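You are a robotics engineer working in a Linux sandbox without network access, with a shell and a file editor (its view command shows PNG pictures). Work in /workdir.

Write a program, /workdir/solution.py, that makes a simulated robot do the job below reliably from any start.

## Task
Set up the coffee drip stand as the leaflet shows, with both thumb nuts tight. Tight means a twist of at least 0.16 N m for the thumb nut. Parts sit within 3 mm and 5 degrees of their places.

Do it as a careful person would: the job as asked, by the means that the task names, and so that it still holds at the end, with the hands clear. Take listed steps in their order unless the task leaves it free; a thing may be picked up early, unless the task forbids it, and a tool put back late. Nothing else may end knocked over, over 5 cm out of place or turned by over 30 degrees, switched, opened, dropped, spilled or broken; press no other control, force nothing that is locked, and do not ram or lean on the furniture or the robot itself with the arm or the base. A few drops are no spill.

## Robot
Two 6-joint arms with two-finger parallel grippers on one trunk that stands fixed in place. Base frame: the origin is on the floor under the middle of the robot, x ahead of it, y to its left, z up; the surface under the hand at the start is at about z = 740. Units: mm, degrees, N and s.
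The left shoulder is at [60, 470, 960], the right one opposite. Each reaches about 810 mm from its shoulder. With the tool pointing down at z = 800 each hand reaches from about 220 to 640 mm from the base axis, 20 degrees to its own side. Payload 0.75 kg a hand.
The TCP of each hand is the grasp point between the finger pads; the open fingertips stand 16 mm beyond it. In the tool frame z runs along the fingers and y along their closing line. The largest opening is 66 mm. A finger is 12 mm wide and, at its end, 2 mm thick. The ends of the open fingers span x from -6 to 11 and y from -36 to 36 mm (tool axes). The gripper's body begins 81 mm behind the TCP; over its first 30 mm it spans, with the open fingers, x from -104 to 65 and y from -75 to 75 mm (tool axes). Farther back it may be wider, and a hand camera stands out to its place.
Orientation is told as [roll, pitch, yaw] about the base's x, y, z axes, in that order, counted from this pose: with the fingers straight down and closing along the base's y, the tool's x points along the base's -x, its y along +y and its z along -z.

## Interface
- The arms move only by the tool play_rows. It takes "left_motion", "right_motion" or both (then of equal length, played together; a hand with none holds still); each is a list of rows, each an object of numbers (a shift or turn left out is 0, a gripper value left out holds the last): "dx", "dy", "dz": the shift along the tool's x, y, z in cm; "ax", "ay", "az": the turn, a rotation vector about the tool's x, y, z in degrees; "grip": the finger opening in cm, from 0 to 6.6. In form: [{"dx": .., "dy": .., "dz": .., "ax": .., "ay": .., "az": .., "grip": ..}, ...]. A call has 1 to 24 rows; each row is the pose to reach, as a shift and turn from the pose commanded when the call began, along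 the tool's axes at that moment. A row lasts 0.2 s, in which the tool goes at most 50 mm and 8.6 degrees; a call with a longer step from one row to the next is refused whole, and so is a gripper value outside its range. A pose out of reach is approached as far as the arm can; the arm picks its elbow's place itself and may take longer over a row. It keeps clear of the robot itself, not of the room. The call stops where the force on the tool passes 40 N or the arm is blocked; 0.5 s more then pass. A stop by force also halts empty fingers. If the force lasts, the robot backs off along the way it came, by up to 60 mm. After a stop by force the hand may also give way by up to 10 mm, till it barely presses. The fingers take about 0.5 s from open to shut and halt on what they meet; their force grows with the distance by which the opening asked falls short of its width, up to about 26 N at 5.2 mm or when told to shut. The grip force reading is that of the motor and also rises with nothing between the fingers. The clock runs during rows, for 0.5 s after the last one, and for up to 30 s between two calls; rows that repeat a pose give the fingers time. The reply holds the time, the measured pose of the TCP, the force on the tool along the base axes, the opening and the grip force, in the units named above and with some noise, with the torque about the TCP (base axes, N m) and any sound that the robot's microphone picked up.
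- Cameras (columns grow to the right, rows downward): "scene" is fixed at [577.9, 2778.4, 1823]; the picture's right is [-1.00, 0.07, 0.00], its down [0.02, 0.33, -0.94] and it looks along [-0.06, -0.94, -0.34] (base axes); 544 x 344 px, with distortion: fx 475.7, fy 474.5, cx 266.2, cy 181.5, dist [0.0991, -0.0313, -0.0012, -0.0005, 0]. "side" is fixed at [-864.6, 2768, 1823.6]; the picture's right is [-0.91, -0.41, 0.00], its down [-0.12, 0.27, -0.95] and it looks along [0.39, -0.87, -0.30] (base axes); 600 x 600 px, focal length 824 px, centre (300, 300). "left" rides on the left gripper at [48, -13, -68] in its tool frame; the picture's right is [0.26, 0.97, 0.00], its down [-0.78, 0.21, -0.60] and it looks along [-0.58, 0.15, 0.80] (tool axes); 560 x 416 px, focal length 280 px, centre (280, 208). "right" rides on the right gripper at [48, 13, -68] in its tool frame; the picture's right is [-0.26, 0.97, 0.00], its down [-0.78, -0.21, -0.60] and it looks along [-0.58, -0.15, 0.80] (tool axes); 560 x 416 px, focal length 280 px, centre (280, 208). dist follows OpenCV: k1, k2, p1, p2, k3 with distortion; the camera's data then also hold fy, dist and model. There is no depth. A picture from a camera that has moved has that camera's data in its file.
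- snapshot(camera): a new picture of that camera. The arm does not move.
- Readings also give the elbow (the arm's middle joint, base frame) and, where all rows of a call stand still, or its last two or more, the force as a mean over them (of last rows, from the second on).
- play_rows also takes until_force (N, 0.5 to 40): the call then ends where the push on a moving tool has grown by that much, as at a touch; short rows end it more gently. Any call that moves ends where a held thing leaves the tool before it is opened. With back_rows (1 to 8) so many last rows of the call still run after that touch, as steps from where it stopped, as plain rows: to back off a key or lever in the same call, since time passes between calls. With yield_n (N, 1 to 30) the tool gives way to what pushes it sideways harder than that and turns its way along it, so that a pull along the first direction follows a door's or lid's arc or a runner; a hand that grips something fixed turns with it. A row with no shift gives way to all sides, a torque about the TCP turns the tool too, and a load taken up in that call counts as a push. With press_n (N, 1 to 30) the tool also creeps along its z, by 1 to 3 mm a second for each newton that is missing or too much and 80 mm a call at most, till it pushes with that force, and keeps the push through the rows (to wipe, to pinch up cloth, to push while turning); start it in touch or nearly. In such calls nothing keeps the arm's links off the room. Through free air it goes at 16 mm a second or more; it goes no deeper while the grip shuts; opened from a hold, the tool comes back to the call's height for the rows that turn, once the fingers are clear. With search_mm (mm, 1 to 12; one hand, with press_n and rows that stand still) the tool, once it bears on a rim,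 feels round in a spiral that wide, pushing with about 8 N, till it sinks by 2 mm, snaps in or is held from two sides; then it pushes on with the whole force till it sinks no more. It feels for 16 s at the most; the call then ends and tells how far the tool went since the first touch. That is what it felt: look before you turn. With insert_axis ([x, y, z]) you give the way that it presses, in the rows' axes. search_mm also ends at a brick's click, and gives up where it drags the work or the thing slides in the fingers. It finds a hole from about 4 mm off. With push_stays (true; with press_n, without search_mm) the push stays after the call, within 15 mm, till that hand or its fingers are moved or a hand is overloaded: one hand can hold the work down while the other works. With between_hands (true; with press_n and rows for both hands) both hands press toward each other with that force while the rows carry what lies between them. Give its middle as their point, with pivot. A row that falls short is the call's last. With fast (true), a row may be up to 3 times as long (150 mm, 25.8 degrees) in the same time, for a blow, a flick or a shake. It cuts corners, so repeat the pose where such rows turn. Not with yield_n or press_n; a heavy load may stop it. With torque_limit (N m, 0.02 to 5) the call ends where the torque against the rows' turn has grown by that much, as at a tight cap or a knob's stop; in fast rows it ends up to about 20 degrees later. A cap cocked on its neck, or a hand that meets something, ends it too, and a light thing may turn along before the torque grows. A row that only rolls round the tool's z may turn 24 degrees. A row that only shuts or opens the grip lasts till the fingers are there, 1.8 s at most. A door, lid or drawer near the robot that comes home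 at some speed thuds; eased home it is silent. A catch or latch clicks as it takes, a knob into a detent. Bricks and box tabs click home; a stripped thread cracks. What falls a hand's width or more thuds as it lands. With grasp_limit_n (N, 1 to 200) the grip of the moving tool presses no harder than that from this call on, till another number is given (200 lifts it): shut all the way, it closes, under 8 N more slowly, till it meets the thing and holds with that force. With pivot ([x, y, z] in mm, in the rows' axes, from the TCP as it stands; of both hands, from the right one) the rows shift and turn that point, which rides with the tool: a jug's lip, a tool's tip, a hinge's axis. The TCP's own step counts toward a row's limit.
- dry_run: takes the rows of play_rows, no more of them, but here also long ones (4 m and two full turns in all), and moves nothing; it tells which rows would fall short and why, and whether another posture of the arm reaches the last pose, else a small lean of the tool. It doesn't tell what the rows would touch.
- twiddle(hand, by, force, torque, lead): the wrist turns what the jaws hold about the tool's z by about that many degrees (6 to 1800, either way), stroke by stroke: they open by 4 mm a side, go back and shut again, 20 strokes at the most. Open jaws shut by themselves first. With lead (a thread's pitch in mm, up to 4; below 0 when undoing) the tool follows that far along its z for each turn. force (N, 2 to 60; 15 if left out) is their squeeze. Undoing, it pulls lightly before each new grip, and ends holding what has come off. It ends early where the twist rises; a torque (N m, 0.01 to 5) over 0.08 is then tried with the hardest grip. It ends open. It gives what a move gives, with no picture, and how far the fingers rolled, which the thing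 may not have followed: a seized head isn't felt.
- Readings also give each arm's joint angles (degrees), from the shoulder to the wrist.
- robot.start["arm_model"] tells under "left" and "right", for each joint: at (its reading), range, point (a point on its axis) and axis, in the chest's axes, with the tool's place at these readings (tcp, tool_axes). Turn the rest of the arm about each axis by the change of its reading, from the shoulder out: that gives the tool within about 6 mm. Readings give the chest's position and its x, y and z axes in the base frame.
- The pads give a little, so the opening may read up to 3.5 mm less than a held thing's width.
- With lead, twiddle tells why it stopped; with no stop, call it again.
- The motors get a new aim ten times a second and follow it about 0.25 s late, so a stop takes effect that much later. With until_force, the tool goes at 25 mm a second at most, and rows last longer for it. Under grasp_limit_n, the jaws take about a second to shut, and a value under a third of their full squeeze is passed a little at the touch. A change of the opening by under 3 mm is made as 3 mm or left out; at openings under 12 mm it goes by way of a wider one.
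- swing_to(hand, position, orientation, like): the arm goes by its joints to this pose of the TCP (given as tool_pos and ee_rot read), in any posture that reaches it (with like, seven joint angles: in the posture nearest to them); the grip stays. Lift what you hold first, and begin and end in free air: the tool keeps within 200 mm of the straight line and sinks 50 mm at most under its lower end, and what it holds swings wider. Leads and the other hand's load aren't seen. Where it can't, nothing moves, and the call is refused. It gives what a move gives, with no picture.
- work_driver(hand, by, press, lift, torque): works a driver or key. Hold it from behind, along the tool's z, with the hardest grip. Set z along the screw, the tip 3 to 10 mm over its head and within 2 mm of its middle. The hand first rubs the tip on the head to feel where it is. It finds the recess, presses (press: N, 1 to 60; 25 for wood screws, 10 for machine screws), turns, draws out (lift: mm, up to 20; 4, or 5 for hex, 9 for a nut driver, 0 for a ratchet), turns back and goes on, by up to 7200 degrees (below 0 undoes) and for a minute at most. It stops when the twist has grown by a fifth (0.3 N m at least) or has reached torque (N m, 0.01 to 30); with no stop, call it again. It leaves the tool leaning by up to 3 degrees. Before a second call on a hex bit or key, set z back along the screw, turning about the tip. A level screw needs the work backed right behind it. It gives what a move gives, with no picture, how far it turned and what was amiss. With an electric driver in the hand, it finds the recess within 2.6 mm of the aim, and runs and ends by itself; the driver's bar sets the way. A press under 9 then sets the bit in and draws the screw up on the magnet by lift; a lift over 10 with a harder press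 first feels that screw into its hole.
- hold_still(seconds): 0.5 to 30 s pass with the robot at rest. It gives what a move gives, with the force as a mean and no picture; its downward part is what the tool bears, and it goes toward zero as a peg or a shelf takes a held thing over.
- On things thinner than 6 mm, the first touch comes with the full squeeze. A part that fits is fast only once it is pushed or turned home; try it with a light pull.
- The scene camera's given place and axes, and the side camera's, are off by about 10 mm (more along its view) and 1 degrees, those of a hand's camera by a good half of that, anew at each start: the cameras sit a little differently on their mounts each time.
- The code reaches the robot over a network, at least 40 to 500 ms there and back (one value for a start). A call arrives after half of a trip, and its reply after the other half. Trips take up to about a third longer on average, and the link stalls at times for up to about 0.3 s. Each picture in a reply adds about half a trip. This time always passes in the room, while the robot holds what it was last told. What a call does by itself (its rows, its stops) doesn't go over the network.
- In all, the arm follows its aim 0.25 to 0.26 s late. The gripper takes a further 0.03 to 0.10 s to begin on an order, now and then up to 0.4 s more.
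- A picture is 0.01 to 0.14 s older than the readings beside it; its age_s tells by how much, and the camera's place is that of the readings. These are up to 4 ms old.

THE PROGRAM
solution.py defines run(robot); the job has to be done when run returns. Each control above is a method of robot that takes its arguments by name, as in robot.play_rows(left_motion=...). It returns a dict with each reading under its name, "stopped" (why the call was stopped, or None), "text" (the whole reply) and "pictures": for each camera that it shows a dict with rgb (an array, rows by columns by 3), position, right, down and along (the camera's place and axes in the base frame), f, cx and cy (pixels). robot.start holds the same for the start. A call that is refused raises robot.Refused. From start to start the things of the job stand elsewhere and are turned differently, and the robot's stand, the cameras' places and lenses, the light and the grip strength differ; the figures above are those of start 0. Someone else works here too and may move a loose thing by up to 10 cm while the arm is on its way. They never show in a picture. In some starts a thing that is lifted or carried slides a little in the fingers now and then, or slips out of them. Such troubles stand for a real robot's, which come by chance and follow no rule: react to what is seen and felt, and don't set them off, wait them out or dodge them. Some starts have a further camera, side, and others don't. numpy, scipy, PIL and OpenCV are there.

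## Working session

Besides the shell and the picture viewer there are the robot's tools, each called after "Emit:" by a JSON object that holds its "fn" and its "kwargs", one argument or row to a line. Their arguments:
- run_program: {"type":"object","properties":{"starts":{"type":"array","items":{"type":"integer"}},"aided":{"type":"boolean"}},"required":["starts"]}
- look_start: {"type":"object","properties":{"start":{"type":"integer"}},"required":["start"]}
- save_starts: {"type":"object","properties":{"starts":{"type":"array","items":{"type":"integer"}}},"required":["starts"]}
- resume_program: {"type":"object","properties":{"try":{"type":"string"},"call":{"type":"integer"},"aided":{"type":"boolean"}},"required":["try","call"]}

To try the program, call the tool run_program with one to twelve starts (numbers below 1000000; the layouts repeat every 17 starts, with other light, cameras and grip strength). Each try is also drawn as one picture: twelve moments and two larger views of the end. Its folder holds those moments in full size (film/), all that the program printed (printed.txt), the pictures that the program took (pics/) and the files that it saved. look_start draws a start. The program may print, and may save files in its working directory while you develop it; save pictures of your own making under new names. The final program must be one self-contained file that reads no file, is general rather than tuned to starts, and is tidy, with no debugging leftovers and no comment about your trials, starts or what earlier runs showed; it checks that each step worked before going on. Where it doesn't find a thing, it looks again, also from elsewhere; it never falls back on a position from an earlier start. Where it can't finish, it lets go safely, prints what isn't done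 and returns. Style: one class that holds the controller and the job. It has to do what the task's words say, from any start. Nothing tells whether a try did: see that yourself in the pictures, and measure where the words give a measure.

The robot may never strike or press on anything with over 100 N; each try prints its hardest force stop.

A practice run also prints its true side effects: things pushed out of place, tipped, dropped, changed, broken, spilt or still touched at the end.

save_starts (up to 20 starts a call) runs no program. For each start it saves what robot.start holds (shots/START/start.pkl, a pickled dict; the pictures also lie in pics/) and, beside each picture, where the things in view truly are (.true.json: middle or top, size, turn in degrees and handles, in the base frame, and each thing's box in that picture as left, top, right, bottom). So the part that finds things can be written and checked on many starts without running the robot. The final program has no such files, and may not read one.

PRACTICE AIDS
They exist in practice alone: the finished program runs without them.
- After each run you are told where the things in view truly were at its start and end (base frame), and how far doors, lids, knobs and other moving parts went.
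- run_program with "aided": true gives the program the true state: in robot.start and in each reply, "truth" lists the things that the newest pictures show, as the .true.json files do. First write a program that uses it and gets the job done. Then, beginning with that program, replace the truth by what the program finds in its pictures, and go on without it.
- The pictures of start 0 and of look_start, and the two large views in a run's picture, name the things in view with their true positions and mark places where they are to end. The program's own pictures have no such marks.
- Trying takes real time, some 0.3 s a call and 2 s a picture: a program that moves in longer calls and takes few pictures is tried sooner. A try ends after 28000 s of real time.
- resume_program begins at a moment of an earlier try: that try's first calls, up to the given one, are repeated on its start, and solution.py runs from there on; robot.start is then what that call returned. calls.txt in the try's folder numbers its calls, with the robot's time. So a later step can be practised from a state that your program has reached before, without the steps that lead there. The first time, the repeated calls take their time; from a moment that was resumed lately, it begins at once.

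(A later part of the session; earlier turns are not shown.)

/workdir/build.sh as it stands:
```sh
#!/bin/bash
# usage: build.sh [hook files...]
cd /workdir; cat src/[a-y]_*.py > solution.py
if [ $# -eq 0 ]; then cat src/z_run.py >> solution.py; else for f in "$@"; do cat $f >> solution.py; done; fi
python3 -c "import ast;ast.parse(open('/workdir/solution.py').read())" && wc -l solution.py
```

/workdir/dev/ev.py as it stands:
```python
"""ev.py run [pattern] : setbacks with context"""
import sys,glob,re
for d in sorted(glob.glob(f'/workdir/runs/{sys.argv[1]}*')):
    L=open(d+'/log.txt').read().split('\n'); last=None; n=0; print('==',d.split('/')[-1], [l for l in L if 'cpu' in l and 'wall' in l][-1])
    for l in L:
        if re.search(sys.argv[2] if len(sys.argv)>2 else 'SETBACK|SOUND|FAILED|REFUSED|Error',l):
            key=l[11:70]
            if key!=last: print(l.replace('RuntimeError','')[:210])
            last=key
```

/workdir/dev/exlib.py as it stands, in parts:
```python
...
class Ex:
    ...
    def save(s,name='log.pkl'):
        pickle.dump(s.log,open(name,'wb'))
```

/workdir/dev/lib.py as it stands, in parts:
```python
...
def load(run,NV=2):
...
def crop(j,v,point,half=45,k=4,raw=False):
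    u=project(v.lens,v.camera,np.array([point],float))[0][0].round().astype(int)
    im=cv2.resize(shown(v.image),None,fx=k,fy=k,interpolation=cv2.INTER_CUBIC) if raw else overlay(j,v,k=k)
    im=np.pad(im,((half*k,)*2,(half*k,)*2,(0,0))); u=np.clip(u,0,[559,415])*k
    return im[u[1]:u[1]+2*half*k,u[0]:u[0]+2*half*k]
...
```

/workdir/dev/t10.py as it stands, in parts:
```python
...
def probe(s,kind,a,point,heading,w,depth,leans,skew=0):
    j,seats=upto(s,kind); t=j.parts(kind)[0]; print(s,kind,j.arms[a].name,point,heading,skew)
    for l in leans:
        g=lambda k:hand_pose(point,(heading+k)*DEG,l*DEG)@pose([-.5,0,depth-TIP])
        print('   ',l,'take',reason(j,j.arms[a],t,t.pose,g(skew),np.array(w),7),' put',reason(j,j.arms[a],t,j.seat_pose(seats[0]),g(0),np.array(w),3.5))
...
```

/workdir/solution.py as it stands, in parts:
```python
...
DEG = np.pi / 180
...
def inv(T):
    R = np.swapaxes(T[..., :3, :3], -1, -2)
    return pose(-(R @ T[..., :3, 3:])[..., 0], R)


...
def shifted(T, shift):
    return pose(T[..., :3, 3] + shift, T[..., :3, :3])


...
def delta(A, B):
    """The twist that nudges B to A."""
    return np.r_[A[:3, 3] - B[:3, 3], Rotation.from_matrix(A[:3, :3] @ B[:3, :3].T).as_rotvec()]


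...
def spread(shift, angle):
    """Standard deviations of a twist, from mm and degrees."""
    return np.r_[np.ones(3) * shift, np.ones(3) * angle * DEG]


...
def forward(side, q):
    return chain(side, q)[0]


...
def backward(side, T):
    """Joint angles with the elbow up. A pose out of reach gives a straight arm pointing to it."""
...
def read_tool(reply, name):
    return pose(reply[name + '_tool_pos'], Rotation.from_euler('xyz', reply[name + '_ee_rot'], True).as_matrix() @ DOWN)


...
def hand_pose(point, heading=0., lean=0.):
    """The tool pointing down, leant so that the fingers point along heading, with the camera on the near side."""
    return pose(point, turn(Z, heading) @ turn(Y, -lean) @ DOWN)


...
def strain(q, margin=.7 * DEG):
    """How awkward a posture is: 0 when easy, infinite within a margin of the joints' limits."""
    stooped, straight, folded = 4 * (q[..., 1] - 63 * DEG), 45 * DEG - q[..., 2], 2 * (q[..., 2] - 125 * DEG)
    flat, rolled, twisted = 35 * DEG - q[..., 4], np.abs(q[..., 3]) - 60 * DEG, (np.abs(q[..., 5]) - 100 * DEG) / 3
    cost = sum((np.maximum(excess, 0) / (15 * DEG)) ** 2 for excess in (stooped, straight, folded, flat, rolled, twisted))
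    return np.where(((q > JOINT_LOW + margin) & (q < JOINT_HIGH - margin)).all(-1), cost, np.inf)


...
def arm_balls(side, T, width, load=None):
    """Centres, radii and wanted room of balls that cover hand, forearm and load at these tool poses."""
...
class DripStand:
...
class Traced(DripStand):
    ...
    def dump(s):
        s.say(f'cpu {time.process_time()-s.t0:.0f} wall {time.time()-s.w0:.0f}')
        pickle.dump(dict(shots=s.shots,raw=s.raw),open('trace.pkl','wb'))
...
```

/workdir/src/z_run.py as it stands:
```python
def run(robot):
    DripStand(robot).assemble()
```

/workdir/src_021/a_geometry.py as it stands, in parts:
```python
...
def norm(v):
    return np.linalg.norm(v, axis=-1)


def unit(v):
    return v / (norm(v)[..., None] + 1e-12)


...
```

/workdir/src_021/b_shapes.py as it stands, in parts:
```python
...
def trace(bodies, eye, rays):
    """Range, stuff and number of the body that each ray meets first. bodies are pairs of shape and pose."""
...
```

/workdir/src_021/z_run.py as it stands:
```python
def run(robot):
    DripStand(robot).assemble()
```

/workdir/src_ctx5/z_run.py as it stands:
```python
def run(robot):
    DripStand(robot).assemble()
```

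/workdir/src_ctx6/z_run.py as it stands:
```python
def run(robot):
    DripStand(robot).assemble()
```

```bash
cd /workdir && python3 dev/ev.py 021 'SETBACK|STOP|FAILED|REFUSED|Error|DROP' | cut -c1-170 | head -150
```

```text
== 021_start100  748  1286 cpu 162 wall 2165
 315   557   STOP None | t: 557.2 left_tool_pos: [271.7, 137.2, 805.4] left_ee_rot: [-3.0, 30.6, 171.0] left_ft_force: [-0.3, -0.3, 1.4] left_ft_
 316   558 SETBACK ('the left arm was stopped: out of reach')
 319   568   STOP None | t: 568.0 left_tool_pos: [274.7, 135.0, 808.3] left_ee_rot: [-1.4, 31.6, 173.3] left_ft_force: [0.0, 1.7, 0.8] left_ft_to
 320   569 SETBACK ('the left arm was stopped: out of reach')
 323   580   STOP None | t: 580.3 left_tool_pos: [273.8, 133.4, 811.6] left_ee_rot: [-2.5, 32.5, 171.8] left_ft_force: [-0.3, 4.4, 2.0] left_ft_t
 324   581 SETBACK ('the left arm was stopped: out of reach')
 353   633 SETBACK ('the nut cannot be seated as it is held')
 357   646 DROP nut 20/25 [336.   14.8 843.2] tilt 1
 360   649 SETBACK ('practice drop of the nut')
 375   678   STOP None | t: 678.3 left_tool_pos: [303.0, -8.7, 800.8] left_ee_rot: [18.6, 37.2, -118.5] left_ft_force: [-2.2, 10.8, 2.0] left_ft_
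 376   679 SETBACK ('the left arm was stopped: out of reach')
 395   717   STOP None | t: 716.9 left_tool_pos: [307.2, 397.4, 1065.5] left_ee_rot: [0.6, -3.0, -3.2] left_ft_force: [-0.8, 0.0, 0.9] left_ft_to
 396   718 SETBACK ('the right arm was stopped: out of reach')
 399   720 SETBACK ('the nut cannot be seated as it is held')
 420   736 FAILED nut the nut cannot be seated as it is held
 423   738 SETBACK ('the nut cannot be seated as it is held')
 431   755 SETBACK ('the cup is not where it was')
== 021_start101  934  1852 cpu 122 wall 3205
 526  1046   STOP stopped in row 3 (right hand): the torque grew by the amount asked; the commanded pose is now the measured one | t: 1046.1 left_tool_pos: [298.7, 393.4,
 633  1308   STOP stopped in row 17 (left hand): the torque grew by the amount asked; the commanded pose is now the measured one | t: 1308.0 left_tool_pos: [564.2, 150.5,
 640  1320   STOP stopped in row 2 (left hand): the torque grew by the amount asked; the commanded pose is now the measured one | t: 1319.7 left_tool_pos: [554.2, 145.1, 
 662  1354 SETBACK ('the cup cannot be seated as it is held')
== 021_start85 1048  2128 cpu 151 wall 3358
 111   215 DROP grid 5/14 [ 546.7 -201.5  795.3] tilt 1
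 114   219 SETBACK ('practice drop of the grid')
 169   322 SETBACK ('the beaker is not where it was')
 225   427 DROP beaker 20/22 [463.   68.6 828.7] tilt 0
 228   432 SETBACK ('practice drop of the beaker')
 390   761 DROP bridge 12/15 [452.3  25.8 962.9] tilt 0
 393   766 SETBACK ('practice drop of the bridge')
 586  1222   STOP stopped in row 5 (right hand): the torque grew by the amount asked; the commanded pose is now the measured one | t: 1221.7 left_tool_pos: [294.4, 403.6,
 592  1230   STOP stopped in row 3 (right hand): the torque grew by the amount asked; the commanded pose is now the measured one | t: 1229.8 left_tool_pos: [294.4, 403.6,
 680  1482   STOP stopped in row 4 (left hand): the torque grew by the amount asked; the commanded pose is now the measured one | t: 1481.7 left_tool_pos: [463.0, 147.9, 
 687  1492   STOP stopped in row 3 (left hand): the torque grew by the amount asked; the commanded pose is now the measured one | t: 1491.9 left_tool_pos: [463.4, 148.2, 
 824  1749 DROP disc 3/26 [ 295.  -427.3  819.2] tilt 12
 827  1753 SETBACK ('practice drop of the disc')
 957  1991 DROP brush 12/28 [ 444.3 -274.5  867.3] tilt 6
 960  1994 SETBACK ('practice drop of the brush')
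 990  2059   STOP None | t: 2059.2 left_tool_pos: [294.8, 403.1, 1059.7] left_ee_rot: [1.0, 1.3, -0.6] left_ft_force: [-0.4, -0.5, -0.1] left_ft_
 991  2060 SETBACK ('the right arm was stopped: out of reach')
 995  2065   STOP None | t: 2065.2 left_tool_pos: [294.8, 403.1, 1059.7] left_ee_rot: [1.0, 1.3, -0.6] left_ft_force: [-0.1, 0.5, -0.4] left_ft_t
 996  2066 SETBACK ('the right arm was stopped: out of reach')
1000  2071   STOP None | t: 2070.7 left_tool_pos: [294.8, 403.1, 1059.7] left_ee_rot: [1.0, 1.3, -0.6] left_ft_force: [0.0, 0.5, -0.2] left_ft_to
1001  2072 SETBACK ('the right arm was stopped: out of reach')
1005  2076   STOP None | t: 2076.4 left_tool_pos: [294.7, 403.1, 1059.7] left_ee_rot: [1.0, 1.3, -0.6] left_ft_force: [0.3, -0.4, 0.2] left_ft_to
1006  2077 SETBACK ('the right arm was stopped: out of reach')
1010  2082   STOP None | t: 2081.6 left_tool_pos: [294.7, 403.1, 1059.7] left_ee_rot: [1.0, 1.3, -0.6] left_ft_force: [-0.6, -0.4, 0.1] left_ft_t
1011  2083 SETBACK ('the right arm was stopped: out of reach')
1015  2087   STOP None | t: 2087.1 left_tool_pos: [294.7, 403.1, 1059.7] left_ee_rot: [1.0, 1.3, -0.6] left_ft_force: [0.1, 0.2, -0.4] left_ft_to
1016  2088 SETBACK ('the right arm was stopped: out of reach')
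1020  2092   STOP None | t: 2092.4 left_tool_pos: [294.7, 403.1, 1059.7] left_ee_rot: [1.0, 1.3, -0.6] left_ft_force: [0.3, -0.7, 0.2] left_ft_to
1021  2093 SETBACK ('the right arm was stopped: out of reach')
1025  2098   STOP None | t: 2097.8 left_tool_pos: [294.7, 403.1, 1059.7] left_ee_rot: [1.0, 1.3, -0.6] left_ft_force: [0.1, -1.0, 0.1] left_ft_to
1026  2099 SETBACK ('the right arm was stopped: out of reach')
1030  2103   STOP None | t: 2103.3 left_tool_pos: [294.7, 403.1, 1059.7] left_ee_rot: [1.0, 1.3, -0.6] left_ft_force: [0.0, 0.5, -0.1] left_ft_to
1031  2104 SETBACK ('the right arm was stopped: out of reach')
1035  2109   STOP None | t: 2108.6 left_tool_pos: [294.7, 403.1, 1059.7] left_ee_rot: [1.0, 1.3, -0.6] left_ft_force: [0.2, 0.3, -0.2] left_ft_to
1036  2110 SETBACK ('the right arm was stopped: out of reach')
1036  2110 FAILED brush the right arm was stopped: out of reach
1040  2114   STOP None | t: 2114.0 left_tool_pos: [294.7, 403.1, 1059.7] left_ee_rot: [1.0, 1.3, -0.6] left_ft_force: [-1.4, -1.1, 0.7] left_ft_t
1041  2115 SETBACK ('the right arm was stopped: out of reach')
1045  2119   STOP None | t: 2119.3 left_tool_pos: [294.7, 403.1, 1059.7] left_ee_rot: [1.0, 1.3, -0.6] left_ft_force: [-0.2, 0.9, -0.2] left_ft_t
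1046  2120 SETBACK ('the right arm was stopped: out of reach')
== 021_start86 1162  2096 cpu 139 wall 3547
 219   375 DROP beaker 22/24 [556.8  73.3 826.7] tilt 0
 222   379 SETBACK ('practice drop of the beaker')
 364   599   STOP stopped in row 6 (left hand): the held thing left the tool; the commanded pose is now the measured one | t: 599.3 left_tool_pos: [409.3, 70.3, 904.2] le
 365   600 SETBACK ('the left arm was stopped: stopped in row 6 (left hand): the held thing left the tool; the commanded pose is now the measured one')
 392   647   STOP stopped in row 7 (right hand): the held thing left the tool; the commanded pose is now the measured one | t: 647.3 left_tool_pos: [298.7, 396.9, 1061.0]
 393   648 SETBACK ('the right arm was stopped: stopped in row 7 (right hand): the held thing left the tool; the commanded pose is now the measured one')
 424   696 SETBACK ('the bridge cannot be seated as it is held')
 448   732 DROP bridge 3/14 [420.2  12.8 835.7] tilt 1
 451   735 SETBACK ('practice drop of the bridge')
 665  1176   STOP stopped in row 3 (left hand): the torque grew by the amount asked; the commanded pose is now the measured one | t: 1176.2 left_tool_pos: [554.4, 145.7, 
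 788  1462   STOP stopped in row 11 (right hand): the torque grew by the amount asked; the commanded pose is now the measured one | t: 1461.9 left_tool_pos: [299.8, 395.4
 798  1480   STOP stopped in row 4 (right hand): the torque grew by the amount asked; the commanded pose is now the measured one | t: 1479.9 left_tool_pos: [299.8, 395.4,
 921  1684 DROP disc 4/29 [ 435.1 -204.6  821.6] tilt 1
 924  1688 SETBACK ('practice drop of the disc')
 941  1718 SETBACK ('the disc is not where it was')
1108  1999 DROP brush 1/24 [ 421.3 -358.6  788.8] tilt 0
1111  2002 SETBACK ('practice drop of the brush')
== 021_start87  549  1130 cpu 110 wall 1721
 273   581 DROP post 13/20 [496.3 108.3 800. ] tilt 4
 276   586 SETBACK ('practice drop of the post')
 297   628 SETBACK ('the post is not where it was')
 403   870   STOP stopped in row 8 (right hand): the held thing left the tool; the commanded pose is now the measured one | t: 870.3 left_tool_pos: [295.3, 403.0, 1060.8]
 404   872 SETBACK ('the right arm was stopped: stopped in row 8 (right hand): the held thing left the tool; the commanded pose is now the measured one')
 418   900 SETBACK ('no grip takes the bridge to its place')
 544  1118 FAILED bridge no grip takes the bridge to its place
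== 021_start89 1091  1978 cpu 155 wall 3365
 412   697   STOP None | t: 696.7 left_tool_pos: [294.2, 307.9, 797.9] left_ee_rot: [-19.5, 21.9, 176.9] left_ft_force: [0.7, -1.9, 3.3] left_ft_
 413   698 SETBACK ('the left arm was stopped: out of reach')
 423   710   STOP stopped in row 4 (left hand): the force on the tool passed its limit at 40 N (the readings are from after the stop) (hand on the robot's body); the comm
 424   711 SETBACK ("the left arm was stopped: stopped in row 4 (left hand): the force on the tool passed its limit at 40 N (the readings are from after the stop) (hand o
 431   722   STOP None | t: 722.2 left_tool_pos: [296.0, 307.4, 798.4] left_ee_rot: [-19.5, 21.8, 177.2] left_ft_force: [-0.8, -1.7, 2.9] left_ft
 432   723 SETBACK ('the left arm was stopped: out of reach')
 451   758   STOP None | t: 757.8 left_tool_pos: [344.8, 104.1, 801.7] left_ee_rot: [3.1, 68.5, -145.3] left_ft_force: [-0.6, 6.3, 5.8] left_ft_t
 452   758 SETBACK ('the left arm was stopped: out of reach')
 455   761   STOP None | t: 761.3 left_tool_pos: [350.1, 92.5, 803.2] left_ee_rot: [3.1, 68.9, -148.8] left_ft_force: [0.9, 5.4, 3.8] left_ft_tor
 456   762 SETBACK ('the left arm was stopped: out of reach')
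 466   775   STOP None | t: 774.7 left_tool_pos: [371.9, 117.1, 780.3] left_ee_rot: [-5.1, 70.0, -152.7] left_ft_force: [10.3, 2.1, -5.8] left_ft
 467   776   STOP stopped in row 1 (left hand): the arm was blocked (hand on the robot's body); the commanded pose is now the measured one | t: 775.8 left_tool_pos: [369.
 467   776 SETBACK ('the left arm was stopped: out of reach')
 613  1099   STOP stopped in row 6 (right hand): the torque grew by the amount asked; the commanded pose is now the measured one | t: 1099.4 left_tool_pos: [288.1, 403.9,
 619  1107   STOP stopped in row 3 (right hand): the torque grew by the amount asked; the commanded pose is now the measured one | t: 1106.6 left_tool_pos: [288.1, 403.9,
 752  1386   STOP stopped in row 8 (left hand): the torque grew by the amount asked; the commanded pose is now the measured one | t: 1386.4 left_tool_pos: [513.6, 56.4, 9
 758  1396   STOP stopped in row 3 (left hand): the torque grew by the amount asked; the commanded pose is now the measured one | t: 1395.5 left_tool_pos: [510.3, 59.1, 9
 770  1415 SETBACK ('the cup is not where it was')
== 021_start91 1465  2670 cpu 213 wall 4996
  83   164 SETBACK ('the fingers missed the pan')
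  89   172 SETBACK ('the grip on the pan is blocked')
 183   346 SETBACK ('the pan does not go in')
 355   662 SETBACK ('the grip on the beaker is blocked')
 551  1010 DROP disc 1/2 [ 456.5 -249.7  788.6] tilt 0
 554  1013 SETBACK ('practice drop of the disc')
 600  1085   STOP stopped in row 1 (right hand): the force on the tool passed its limit at 40 N (the readings are from after the stop); the commanded pose is now the meas
 601  1086 SETBACK ('the right arm was stopped: stopped in row 1 (right hand): the force on the tool passed its limit at 40 N (the readings are from after the stop); the 
 645  1158 SETBACK ('the nut is not where it was')
 698  1242 DROP nut 18/19 [606.8  99.3 955.5] tilt 0
 701  1245 SETBACK ('practice drop of the nut')
 978  1777   STOP stopped in row 7 (left hand): the torque grew by the amount asked; the commanded pose is now the measured one | t: 1777.1 left_tool_pos: [600.9, 97.7, 9
1014  1837   STOP stopped in row 8 (left hand): the torque grew by the amount asked; the commanded pose is now the measured one | t: 1837.1 left_tool_pos: [600.8, 100.3, 
1121  2096   STOP stopped in row 14 (right hand): the torque grew by the amount asked; the commanded pose is now the measured one | t: 2095.7 left_tool_pos: [303.7, 394.4
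1127  2104   STOP stopped in row 3 (right hand): the torque grew by the amount asked; the commanded pose is now the measured one | t: 2104.5 left_tool_pos: [303.7, 394.4,
1313  2418 DROP lid 20/31 [534.6  83.3 939.4] tilt 10
1316  2421 SETBACK ('practice drop of the lid')
1406  2570 DROP brush 18/23 [ 580.1  -51.9 1006.6] tilt 0
1409  2574 SETBACK ('practice drop of the brush')
== 021_start93  908  1809 cpu 122 wall 2993
 471   945   STOP stopped in row 7 (right hand): the torque grew by the amount asked; the commanded pose is now the measured one | t: 945.0 left_tool_pos: [303.9, 400.4, 
 478   954   STOP stopped in row 3 (right hand): the torque grew by the amount asked; the commanded pose is now the measured one | t: 954.5 left_tool_pos: [303.9, 400.4, 
 572  1210   STOP stopped in row 17 (left hand): the torque grew by the amount asked; the commanded pose is now the measured one | t: 1210.3 left_tool_pos: [510.4, 96.5, 
 583  1230   STOP stopped in row 3 (left hand): the torque grew by the amount asked; the commanded pose is now the measured one | t: 1230.3 left_tool_pos: [502.6, 85.5, 9
 637  1333 SETBACK ('the cup sits askew')
 712  1463 SETBACK ('the disc is not where it was')
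== 021_start95  954  2019 cpu 135 wall 3324
  72   164 DROP pan 3/22 [630.  326.1 781.3] tilt 1
  75   168 SETBACK ('practice drop of the pan')
 235   479 DROP post 4/19 [482.9 340.1 796.2] tilt 0
 238   483 SETBACK ('practice drop of the post')
 338   682 DROP bridge 12/15 [500.3 -47.5 952.4] tilt 0
 341   686 SETBACK ('practice drop of the bridge')
 529  1125   STOP stopped in row 6 (right hand): the torque grew by the amount asked; the commanded pose is now the measured one | t: 1125.1 left_tool_pos: [303.6, 405.8,
 535  1134   STOP stopped in row 3 (right hand): the torque grew by the amount asked; the commanded pose is now the measured one | t: 1133.8 left_tool_pos: [303.6, 405.8,
 620  1387   STOP stopped in row 19 (left hand): the torque grew by the amount asked; the commanded pose is now the measured one | t: 1387.4 left_tool_pos: [509.5, 93.8, 
 626  1400   STOP stopped in row 5 (left hand): the torque grew by the amount asked; the commanded pose is now the measured one | t: 1400.5 left_tool_pos: [504.2, 88.9, 9
 632  1410   STOP stopped in row 2 (left hand): the torque grew by the amount asked; the commanded pose is now the measured one | t: 1409.7 left_tool_pos: [506.7, 87.7, 9
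 771  1685 DROP disc 14/25 [ 514.4 -280.5  924. ] tilt 5
 774  1688 SETBACK ('practice drop of the disc')
```

```bash
cd /workdir && cat > dev/oor.py <<'E'
import sys
exec(open('/workdir/dev/lib.py').read())
for d in sorted(glob.glob('/workdir/runs/0[12]*')):
    if not os.path.exists(d+'/trace.pkl'): continue
    try: RAW=pickle.load(open(d+'/trace.pkl','rb'))['raw']
    except Exception as e: continue
    last=None
    for c,(n,kw,rep) in enumerate(RAW,1):
        if 'out of reach' in rep.get('text','') or "robot's body" in str(rep.get('stopped')):
            name='left' if 'left_motion' in kw else 'right'
            txt=[l for l in rep['text'].split('\n') if 'out of reach' in l or 'body' in l]
            key=(name,tuple(np.round(np.array(rep[name+'_tool_pos'])/15)))
            if key==last: continue
            last=key
            print(d[-12:],c,name,rep[name+'_tool_pos'],rep[name+'_ee_rot'],rep[name+'_joint angles'],len(kw[name+'_motion']),'\n    ',txt[0][:330])
E
python3 dev/oor.py
```

```text
/019_start55 324 left [285.9, 302.8, 811.5] [-18.8, 30.5, 176.7] [60.8, 12.1, 0.0, 140.5, -56.2, 44.1, -70.0] 11 
     left hand out of reach, approached as far as the arm can: row 11 (row 11: the arm would meet the robot's body; short by 3.0 mm and 1.0 degrees)
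/019_start55 355 left [292.8, 297.5, 817.4] [-18.2, 31.6, 175.3] [60.4, 11.3, 0.0, 140.2, -58.0, 43.9, -70.5] 3 
     left hand out of reach, approached as far as the arm can: row 1 (row 1: the arm would meet the robot's body; short by 15.0 mm and 2.0 degrees)
/019_start55 359 left [292.0, 298.5, 817.1] [-18.4, 31.3, 175.1] [60.4, 11.2, 0.0, 140.3, -57.7, 43.8, -71.0] 3 
     left hand out of reach, approached as far as the arm can: row 1 (row 1: the arm would meet the robot's body; short by 16.0 mm and 3.0 degrees)
/019_start55 367 left [291.9, 297.7, 817.7] [-18.3, 31.5, 175.3] [60.6, 11.2, 0.0, 140.2, -57.8, 44.0, -70.6] 3 
     left hand out of reach, approached as far as the arm can: row 1 (row 1: the arm would meet the robot's body; short by 16.0 mm and 3.0 degrees)
/019_start55 375 left [292.6, 298.1, 817.4] [-18.3, 31.6, 175.3] [60.5, 11.3, 0.0, 140.2, -58.0, 44.0, -70.5] 3 
     left hand out of reach, approached as far as the arm can: row 1 (row 1: the arm would meet the robot's body; short by 15.0 mm and 3.0 degrees)
/019_start55 379 left [292.0, 298.0, 816.6] [-18.2, 31.3, 175.2] [60.4, 11.2, 0.0, 140.3, -57.7, 43.7, -70.8] 3 
     left hand out of reach, approached as far as the arm can: row 1 (row 1: the arm would meet the robot's body; short by 18.0 mm and 3.0 degrees)
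/019_start55 383 left [292.8, 298.0, 817.5] [-18.2, 31.7, 175.4] [60.4, 11.2, 0.0, 140.3, -58.3, 43.8, -70.3] 3 
     left hand out of reach, approached as far as the arm can: row 1 (row 1: the arm would meet the robot's body; short by 16.0 mm and 3.0 degrees)
021_start100 315 left [271.7, 137.2, 805.4] [-3.0, 30.6, 171.0] [71.5, 21.5, 0.0, 121.7, -52.6, 36.8, -73.6] 6 
     left hand out of reach, approached as far as the arm can: row 1 (row 1: the arm would meet the robot's body; short by 8.0 mm and 0.0 degrees)
021_start100 375 left [303.0, -8.7, 800.8] [18.6, 37.2, -118.5] [76.4, 58.6, 0.0, 53.7, -38.6, 84.8, -38.8] 24 
     left hand out of reach, approached as far as the arm can: row 20 (row 20: the arm would meet the robot's body; short by 2.0 mm and 3.0 degrees)
021_start100 395 right [353.0, -68.5, 825.3] [-17.0, -77.2, -6.1] [76.6, 55.6, 0.0, 79.6, -74.3, 88.3, 132.2] 19 
     right hand out of reach, approached as far as the arm can: row 14 (row 14: the arm would meet the robot's body; short by 17.0 mm and 0.0 degrees)
/021_start85 990 right [299.6, -189.7, 817.2] [-58.8, 44.2, 72.8] [76.2, 42.3, 0.0, 104.2, -56.5, 85.3, 11.6] 24 
     right hand out of reach, approached as far as the arm can: row 13 (row 13: the arm would meet the robot's body; short by 11.0 mm and 7.0 degrees)
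/021_start85 995 right [299.9, -158.9, 836.1] [-62.6, 55.8, 78.3] [79.0, 44.8, 0.0, 99.3, -62.0, 91.2, -1.3] 12 
     right hand out of reach, approached as far as the arm can: row 4 (row 4: the arm would meet the robot's body; short by 10.0 mm and 5.0 degrees)
/021_start85 1000 right [298.6, -148.6, 847.6] [-64.4, 60.1, 80.0] [80.2, 44.8, 0.0, 98.5, -64.5, 93.0, -6.2] 12 
     right hand out of reach, approached as far as the arm can: row 2 (row 2: the arm would meet the robot's body; short by 6.0 mm and 3.0 degrees)
/021_start85 1005 right [301.8, -126.8, 877.8] [-67.2, 62.9, 81.9] [81.0, 42.7, 0.0, 96.6, -68.4, 94.8, -12.9] 13 
     right hand out of reach, approached as far as the arm can: row 3 (row 3: the arm would meet the robot's body; short by 3.0 mm and 1.0 degrees)
/021_start85 1015 right [303.0, -103.2, 893.4] [-71.1, 63.1, 80.8] [81.8, 43.3, 0.0, 92.4, -71.3, 96.2, -16.4] 8 
     right hand out of reach, approached as far as the arm can: row 2 (row 2: the arm would meet the robot's body; short by 26.0 mm and 7.0 degrees)
/021_start85 1020 right [302.7, -97.3, 897.2] [-72.4, 63.0, 80.9] [82.1, 43.3, 0.0, 91.9, -72.3, 96.2, -16.8] 8 
     right hand out of reach, approached as far as the arm can: row 1 (row 1: the arm would meet the robot's body; short by 13.0 mm and 5.0 degrees)
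/021_start85 1030 right [302.6, -82.4, 905.0] [-73.8, 63.8, 82.2] [82.7, 43.6, 0.0, 90.1, -74.4, 95.9, -19.4] 7 
     right hand out of reach, approached as far as the arm can: row 1 (row 1: the arm would meet the robot's body; short by 5.0 mm and 1.0 degrees)
/021_start85 1035 right [301.0, -78.7, 908.5] [-74.5, 63.9, 81.7] [83.0, 43.7, 0.0, 89.2, -74.6, 96.5, -20.1] 6 
     right hand out of reach, approached as far as the arm can: row 1 (row 1: the arm would meet the robot's body; short by 12.0 mm and 3.0 degrees)
/021_start85 1045 right [299.8, -60.9, 916.1] [-77.8, 64.7, 81.1] [83.7, 44.8, 0.0, 86.2, -77.1, 96.8, -22.9] 8 
     right hand out of reach, approached as far as the arm can: row 1 (row 1: the arm would meet the robot's body; short by 7.0 mm and 1.0 degrees)
/021_start89 412 left [294.2, 307.9, 797.9] [-19.5, 21.9, 176.9] [54.5, 14.4, 0.0, 136.9, -46.6, 41.6, -85.8] 6 
     left hand out of reach, approached as far as the arm can: row 3 (row 3: the arm would meet the robot's body; short by 12.0 mm and 1.0 degrees)
/021_start89 423 left [306.8, 306.3, 773.8] [-17.1, 13.8, 178.3] [47.9, 19.3, 0.0, 132.3, -37.0, 37.6, -100.3] 4 
     stopped in row 4 (left hand): the force on the tool passed its limit at 40 N (the readings are from after the stop) (hand on the robot's body); the commanded pose is now the measured one
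/021_start89 431 left [296.0, 307.4, 798.4] [-19.5, 21.8, 177.2] [54.2, 14.6, 0.0, 136.4, -46.3, 41.9, -86.3] 6 
     left hand out of reach, approached as far as the arm can: row 2 (row 2: the arm would meet the robot's body; short by 3.0 mm and 0.0 degrees)
/021_start89 451 left [344.8, 104.1, 801.7] [3.1, 68.5, -145.3] [74.8, 52.8, 0.0, 84.2, -63.9, 84.8, -40.0] 5 
     left hand out of reach, approached as far as the arm can: row 2 (row 2: the arm would meet the robot's body; short by 9.0 mm and 0.0 degrees)
/021_start89 455 left [350.1, 92.5, 803.2] [3.1, 68.9, -148.8] [74.9, 53.0, 0.0, 83.7, -66.5, 83.2, -41.2] 4 
     left hand out of reach, approached as far as the arm can: row 1 (row 1: the arm would meet the robot's body; short by 7.0 mm and 2.0 degrees)
/021_start89 466 left [371.9, 117.1, 780.3] [-5.1, 70.0, -152.7] [71.3, 56.7, 0.0, 82.4, -66.6, 83.8, -41.7] 7 
     left hand out of reach, approached as far as the arm can: row 7 (row 7: the arm would meet the robot's body; short by 7.0 mm and 1.0 degrees)
/021_start89 467 left [369.1, 108.3, 787.7] [-2.1, 70.1, -150.8] [72.1, 55.9, 0.0, 82.0, -66.9, 83.9, -41.7] 1 
     stopped in row 1 (left hand): the arm was blocked (hand on the robot's body); the commanded pose is now the measured one
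```

```bash
cd /workdir && python3 -c "
from PIL import Image
a=Image.open('start0/pics/000_side.png').convert('RGB'); b=Image.open('start0/pics/000_scene.png').convert('RGB')
print(a.size,b.size)
a=a.crop((150,150,480,520)).resize((825,925),Image.LANCZOS); b=b.crop((190,70,400,300)).resize((840,920),Image.LANCZOS)
S=Image.new('RGB',(1665,925)); S.paste(a,(0,0)); S.paste(b,(825,0)); S.save('v/a.png')
"; ls runs/021_start89 runs/021_start89/film | head -40
```

```text
(600, 600) (544, 344)
runs/021_start89:
before_beaker.pkl
before_bridge.pkl
before_brush.pkl
before_cup.pkl
before_disc.pkl
before_end.pkl
before_grid.pkl
before_lid.pkl
before_nut.pkl
before_pan.pkl
before_post.pkl
calls.txt
film
film.png
log.txt
pics
printed.txt
solution.py
trace.pkl

runs/021_start89/film:
00_0s.png
01_54s.png
02_117s.png
03_192s.png
04_303s.png
05_468s.png
06_714s.png
07_886s.png
08_1096s.png
09_1350s.png
10_1661s.png
11_1978s.png
```

View /workdir/v/a.png

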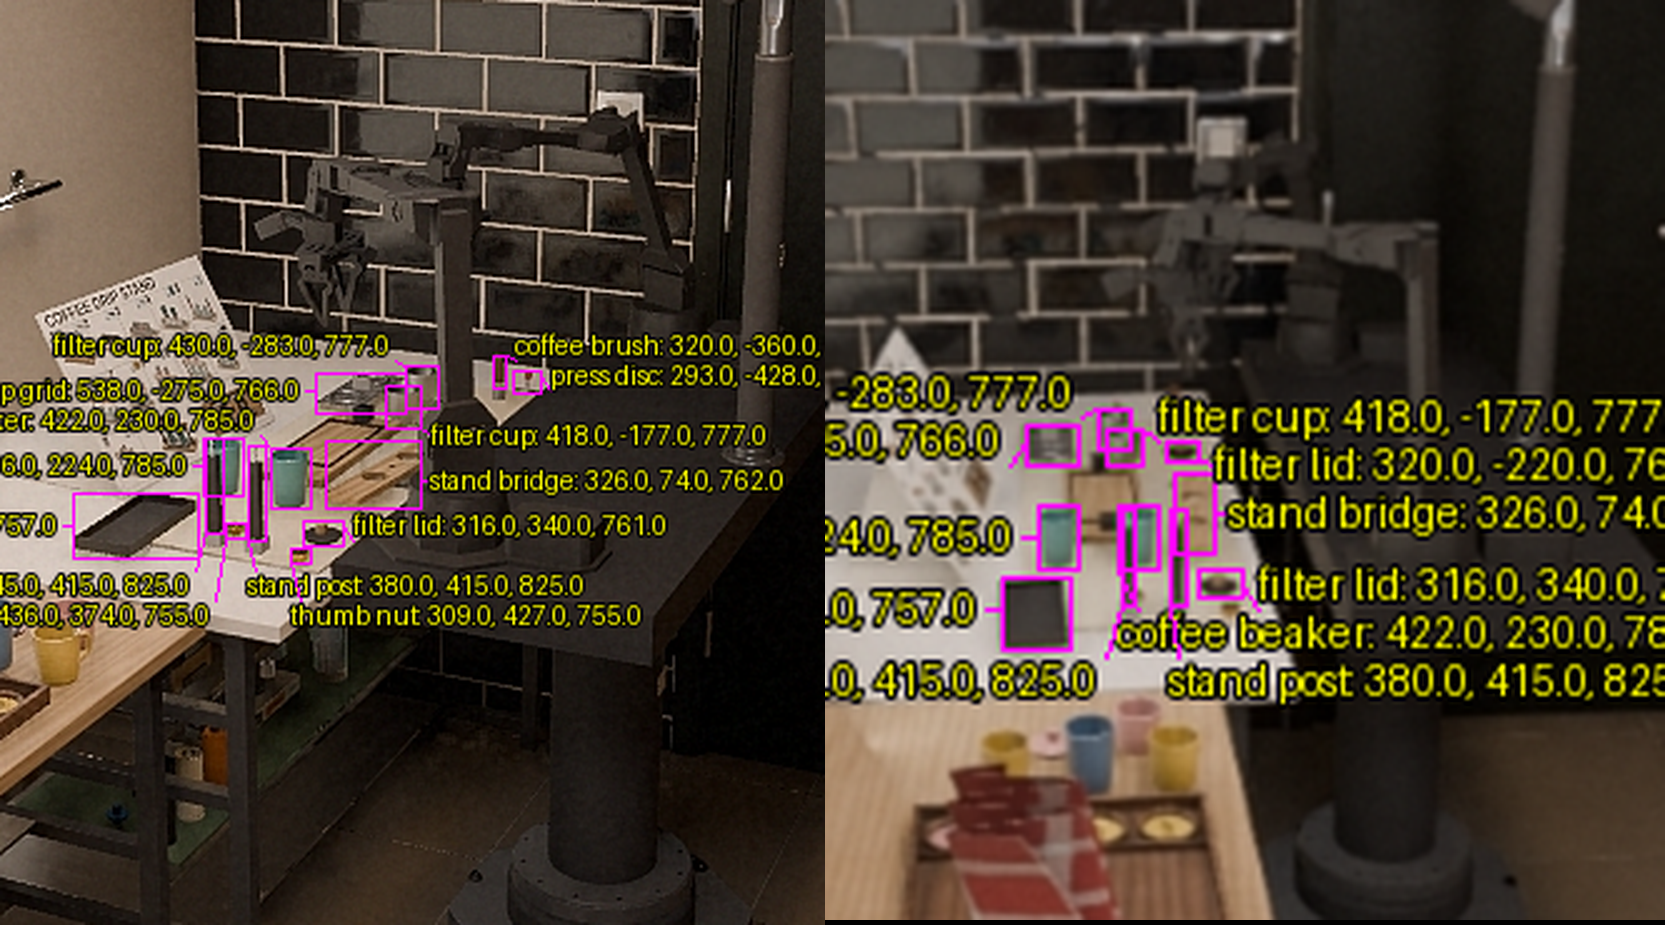

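```bash
cd /workdir && cat > dev/probe_body.py <<'E'
import pickle,re
def run(robot):
    j=DripStand(robot); rng=np.random.default_rng(int(robot.start['left_tool_pos'][0]*10)); out=[]
    n=0
    while n<330:
        arm=j.arms[rng.integers(2)]; side=arm.side
        T=hand_pose([rng.uniform(230,380),side*rng.uniform(-100,480),rng.uniform(755,900)],rng.uniform(-np.pi,np.pi),rng.uniform(0,85)*DEG)
        way=np.array([[0,0,130.],[110,0,0],[80,0,80]])[rng.integers(3)]
        P=shifted(T,np.linspace(1,0,8)[:,None]*way)
        q=backward(side,P)
        if not np.isfinite(strain(q,2*DEG)).all(): continue
        c,r,_=arm_balls(side,T[None],40.)
        d=np.maximum(c[0,:,0]-r-215,c[0,:,2]-r-850).min()
        if d>0: continue
        mid=forward(side,np.linspace(arm.q,q[0],9)[1:])
        if mid[:,2,3].min()<850: continue
        poses=[*mid,*P[1:]]
        rows=[dict(zip(('dx','dy','dz','ax','ay','az'),map(float,delta(inv(read_tool(robot.start,arm.name))@A,np.eye(4))/spread(10,1)))) for A in poses]
        try: t=robot.dry_run(**{arm.name+'_motion':rows})['text']
        except robot.Refused as e: t='REFUSED '+str(e)
        out.append((side,np.array(poses),t)); n+=1
        if n<4: print(t[:400])
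    pickle.dump(out,open('probe.pkl','wb'))
E
./build.sh dev/probe_body.py && tail -5 solution.py
```

```text
1940 solution.py
        try: t=robot.dry_run(**{arm.name+'_motion':rows})['text']
        except robot.Refused as e: t='REFUSED '+str(e)
        out.append((side,np.array(poses),t)); n+=1
        if n<4: print(t[:400])
    pickle.dump(out,open('probe.pkl','wb'))
```

Emit:
{"fn": "run_program", "kwargs": {
  "starts": [2,3]
}}

```text
start 2: the program ran to its end; ended at 29 s after 330 calls; force stops 0; side effects: none; picture: runs/022_start2/film.png
truly, at the start (base frame, mm): drip pan middle [632.0, 255.0, 757.0], turned -90.0 degrees; drip grid middle [638.0, -325.0, 766.0], turned -90.0 degrees; stand bridge middle [418.0, -35.0, 762.0], turned -90.0 degrees; coffee brush middle [420.0, -410.0, 787.0], turned -90.0 degrees; coffee beaker middle [514.0, 199.0, 785.0], turned -100.0 degrees; filter cup middle [607.0, -484.0, 773.0], turned -171.0 degrees; press disc middle [534.0, -249.0, 767.0], turned 13.0 degrees; filter lid middle [482.0, -441.0, 761.0], turned -74.0 degrees; stand post middle [480.0, 365.0, 825.0], turned -90.0 degrees; coffee beaker middle [382.0, 343.0, 785.0], turned 87.0 degrees; filter cup middle [482.0, -349.0, 777.0], turned 154.0 degrees; press disc middle [363.0, -316.0, 766.0], turned -91.0 degrees; filter lid middle [376.0, 248.0, 761.0], turned -81.0 degrees; stand post middle [545.0, 365.0, 825.0], turned -90.0 degrees; thumb nut middle [419.0, 158.0, 755.0], turned -135.0 degrees; thumb nut middle [360.0, 163.0, 749.0], turned 126.0 degrees
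truly, at the end (base frame, mm): drip pan middle [632.0, 255.0, 757.0], turned -90.0 degrees; drip grid middle [638.0, -325.0, 766.0], turned -90.0 degrees; stand bridge middle [418.0, -35.0, 762.0], turned -90.0 degrees; coffee brush middle [420.0, -410.0, 787.0], turned -90.0 degrees; coffee beaker middle [514.0, 199.0, 785.0], turned -100.0 degrees; filter cup middle [607.0, -484.0, 773.0], turned -171.0 degrees; press disc middle [534.0, -249.0, 767.0], turned 13.0 degrees; filter lid middle [482.0, -441.0, 761.0], turned -74.0 degrees; stand post middle [480.0, 365.0, 825.0], turned -90.0 degrees; coffee beaker middle [382.0, 343.0, 785.0], turned 87.0 degrees; filter cup middle [482.0, -349.0, 777.0], turned 154.0 degrees; press disc middle [363.0, -316.0, 766.0], turned -91.0 degrees; filter lid middle [376.0, 248.0, 761.0], turned -81.0 degrees; stand post middle [545.0, 365.0, 825.0], turned -90.0 degrees; thumb nut middle [419.0, 158.0, 755.0], turned -135.0 degrees; thumb nut middle [360.0, 163.0, 749.0], turned 126.0 degrees
every row is in reach
left hand would fall short: row 11, 12, 13, 14, 15 (row 11: the arm would meet the robot's body; short by 3.0 mm and 0.0 degrees; no clear posture reaches the last pose from here; it does with the tool turned by [-6.0, 20.0, -21.0] degrees about the base axes)
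left hand would fall short: row 6, 7, 8, 9, 10, 11, 12, 13, 14, 15 (row 6: the arm would meet the other arm; short by 23.0 mm and 5.0 degrees; another posture of the arm reaches the last pose)

start 3: the program ran to its end; ended at 21 s after 330 calls; force stops 0; side effects: none; picture: runs/022_start3/film.png
truly, at the start (base frame, mm): drip pan middle [532.0, 305.0, 757.0], turned -90.0 degrees; drip grid middle [538.0, -275.0, 766.0], turned -90.0 degrees; stand bridge middle [318.0, 15.0, 762.0], turned -90.0 degrees; coffee brush middle [320.0, -360.0, 787.0], turned -90.0 degrees; coffee beaker middle [422.0, 230.0, 785.0], turned -90.0 degrees; filter cup middle [430.0, -195.0, 777.0], turned -90.0 degrees; press disc middle [340.0, -190.0, 767.0], turned -90.0 degrees; filter lid middle [288.0, -271.0, 761.0], turned -55.0 degrees; stand post middle [380.0, 415.0, 825.0], turned -90.0 degrees; coffee beaker middle [422.0, 320.0, 785.0], turned -90.0 degrees; filter cup middle [430.0, -283.0, 777.0], turned -90.0 degrees; press disc middle [383.0, -404.0, 767.0], turned -161.0 degrees; filter lid middle [299.0, 422.0, 761.0], turned -107.0 degrees; stand post middle [445.0, 415.0, 825.0], turned -90.0 degrees; thumb nut middle [282.0, 283.0, 755.0], turned 145.0 degrees; thumb nut middle [305.0, 226.0, 755.0], turned 39.0 degrees
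truly, at the end (base frame, mm): drip pan middle [532.0, 305.0, 757.0], turned -90.0 degrees; drip grid middle [538.0, -275.0, 766.0], turned -90.0 degrees; stand bridge middle [318.0, 15.0, 762.0], turned -90.0 degrees; coffee brush middle [320.0, -360.0, 787.0], turned -90.0 degrees; coffee beaker middle [422.0, 230.0, 785.0], turned -90.0 degrees; filter cup middle [430.0, -195.0, 777.0], turned -90.0 degrees; press disc middle [340.0, -190.0, 767.0], turned -90.0 degrees; filter lid middle [288.0, -271.0, 761.0], turned -55.0 degrees; stand post middle [380.0, 415.0, 825.0], turned -90.0 degrees; coffee beaker middle [422.0, 320.0, 785.0], turned -90.0 degrees; filter cup middle [430.0, -283.0, 777.0], turned -90.0 degrees; press disc middle [383.0, -404.0, 767.0], turned -161.0 degrees; filter lid middle [299.0, 422.0, 761.0], turned -107.0 degrees; stand post middle [445.0, 415.0, 825.0], turned -90.0 degrees; thumb nut middle [282.0, 283.0, 755.0], turned 145.0 degrees; thumb nut middle [305.0, 226.0, 755.0], turned 39.0 degrees
left hand would fall short: row 7, 8, 9, 10, 11, 12, 13 (row 7: the arm would meet the other arm; short by 23.0 mm and 5.0 degrees; another posture of the arm reaches the last pose)
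right hand would fall short: row 14, 15 (row 14: the arm would meet the robot's body; short by 4.0 mm and 0.0 degrees; no clear posture reaches the last pose from here; it does with the tool turned by [-9.0, 12.0, 0.0] degrees about the base axes)
right hand would fall short: row 15 (row 15: the arm would meet the robot's body; short by 12.0 mm and 0.0 degrees; no clear posture reaches the last pose from here; it does with the tool turned by [4.0, 13.0, -7.0] degrees about the base axes)
```

```bash
cd /workdir && cat > dev/fit_body.py <<'E'
import re
exec(open('/workdir/dev/lib.py').read())
hit=[];free=[]
for d in glob.glob('/workdir/runs/022_*'):
    for side,P,t in pickle.load(open(d+'/probe.pkl','rb')):
        if 'every row' in t: free+=[(side,p) for p in P[7:]]; continue
        m=re.search(r"row (\d+): (.*?); short by ([\d.]+) mm and ([\d.]+)",t)
        if not m: continue
        k=int(m[1])-1
        if "robot's body" in m[2] and k>7:
            u=unit(P[k-1,:3,3]-P[k,:3,3]); hit.append((side,shifted(P[k],u*float(m[3])),u))
            free+=[(side,p) for p in P[7:k]]
print(len(hit),len(free))
def balls(side,T):
    c,r,_=arm_balls(side,T[None],66.); return c[0],r
H=[balls(s,T) for s,T,u in hit]; F=[balls(s,T) for s,T in free]
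def gap(B,x0,z0):
    c,r=B; d=np.c_[c[:,0]-x0,c[:,2]-z0]; return norm(np.maximum(d,0))+np.minimum(d.max(1),0)-r
from scipy.optimize import least_squares
s=least_squares(lambda p:[gap(B,*p).min() for B in H],[200,830],loss='soft_l1',f_scale=3); print(s.x,np.percentile(s.fun,[0,5,25,50,75,95,100]))
print('free',np.percentile([gap(B,*s.x).min() for B in F],[0,1,5,25]))
for (side,T,u),B in sorted(zip(hit,H),key=lambda a:gap(a[1],*s.x).min())[::6]:
    g=gap(B,*s.x); k=g.argmin(); print(side,f'{g[k]:.0f}',k,len(g),B[0][k].round(),B[1][k].round(),u.round(1),(backward(side,T)/DEG).round())
pickle.dump((hit,free),open('/tmp/body.pkl','wb'))
E
python3 dev/fit_body.py
```

```text
143 4458
[164.1  825.41] [-14.71  -8.04  -2.91  -0.45   3.32   7.12  10.79]
free [-12.04  -0.74  10.83  39.94]
1 -15 47 67 [171. 125. 823.] 22.0 [0.7 0.  0.7] [ 81.  35. 109. -50.  76. 147.]
-1 -8 61 67 [183. -20. 851.] 40.0 [0.7 0.  0.7] [  75.   54.   88. -120.   43.  145.]
-1 -6 46 67 [173.  88. 838.] 22.0 [0. 0. 1.] [ 80.  63.  43. -32.  78. 102.]
-1 -4 46 67 [161. -45. 843.] 22.0 [0. 0. 1.] [  87.   33.  113. -113.   51.  146.]
1 -4 46 67 [178. -36. 836.] 22.0 [0. 0. 1.] [ 88.  50.  82. -85.  80. 132.]
1 -4 46 67 [ 164. -109.  844.] 22.0 [0. 0. 1.] [ 86.  65.  40. -49.  91. 111.]
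-1 -3 46 67 [ 175. -200.  841.] 22.0 [0.7 0.  0.7] [ 83.  25. 132. -77.  69. 155.]
1 -2 46 67 [162. -88. 845.] 22.0 [0. 0. 1.] [ 89.  59.  58. -73.  87. 118.]
1 -2 46 67 [147. -88. 846.] 22.0 [0. 0. 1.] [ 91.  56.  66. -81.  80. 121.]
1 -1 61 67 [187.  23. 857.] 40.0 [0. 0. 1.] [ 75.  54.  87. -69.  92. 143.]
1 -1 46 67 [154.  88. 846.] 22.0 [0. 0. 1.] [ 86.  28. 117. -76.  57. 138.]
1 -1 55 67 [168. 133. 848.] 24.0 [0. 0. 1.] [ 78.  48.  94. -49. 100. 151.]
1 -0 55 67 [159. 151. 849.] 24.0 [0. 0. 1.] [ 79.  45. 100. -50.  97. 153.]
1 0 46 67 [158.  36. 847.] 22.0 [0. 0. 1.] [ 91.  40. 101. -80.  84. 141.]
1 1 47 67 [174.  16. 846.] 22.0 [0. 0. 1.] [ 87.  44.  88. -75.  77. 131.]
1 1 40 67 [177.  53. 840.] 18.0 [0. 0. 1.] [ 66.  25. 111.  10.  26. -21.]
-1 2 61 67 [183.  10. 863.] 40.0 [0. 0. 1.] [ 76.  57.  77. -51. 109. 146.]
1 3 55 67 [186. 114. 841.] 24.0 [0.7 0.  0.7] [ 74.  53.  85. -45. 107. 150.]
1 4 47 67 [190.  52. 817.] 22.0 [0. 0. 1.] [ 87.  47.  97. -86.  85. 144.]
-1 4 60 67 [154.   9. 870.] 40.0 [0. 0. 1.] [ 85.  52.  86. -93.  76. 137.]
-1 5 40 67 [180. -96. 841.] 18.0 [0. 0. 1.] [ 78.  42.  82. -27.  81. 139.]
-1 6 60 67 [146. -83. 871.] 40.0 [0. 0. 1.] [ 85.  43. 108. -85.  84. 151.]
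1 6 60 67 [159.  -1. 872.] 40.0 [0. 0. 1.] [ 84.  53.  83. -77.  87. 136.]
1 8 44 67 [183. -30. 849.] 22.0 [0. 0. 1.] [ 72.  32. 101. -27.  21.  43.]
```

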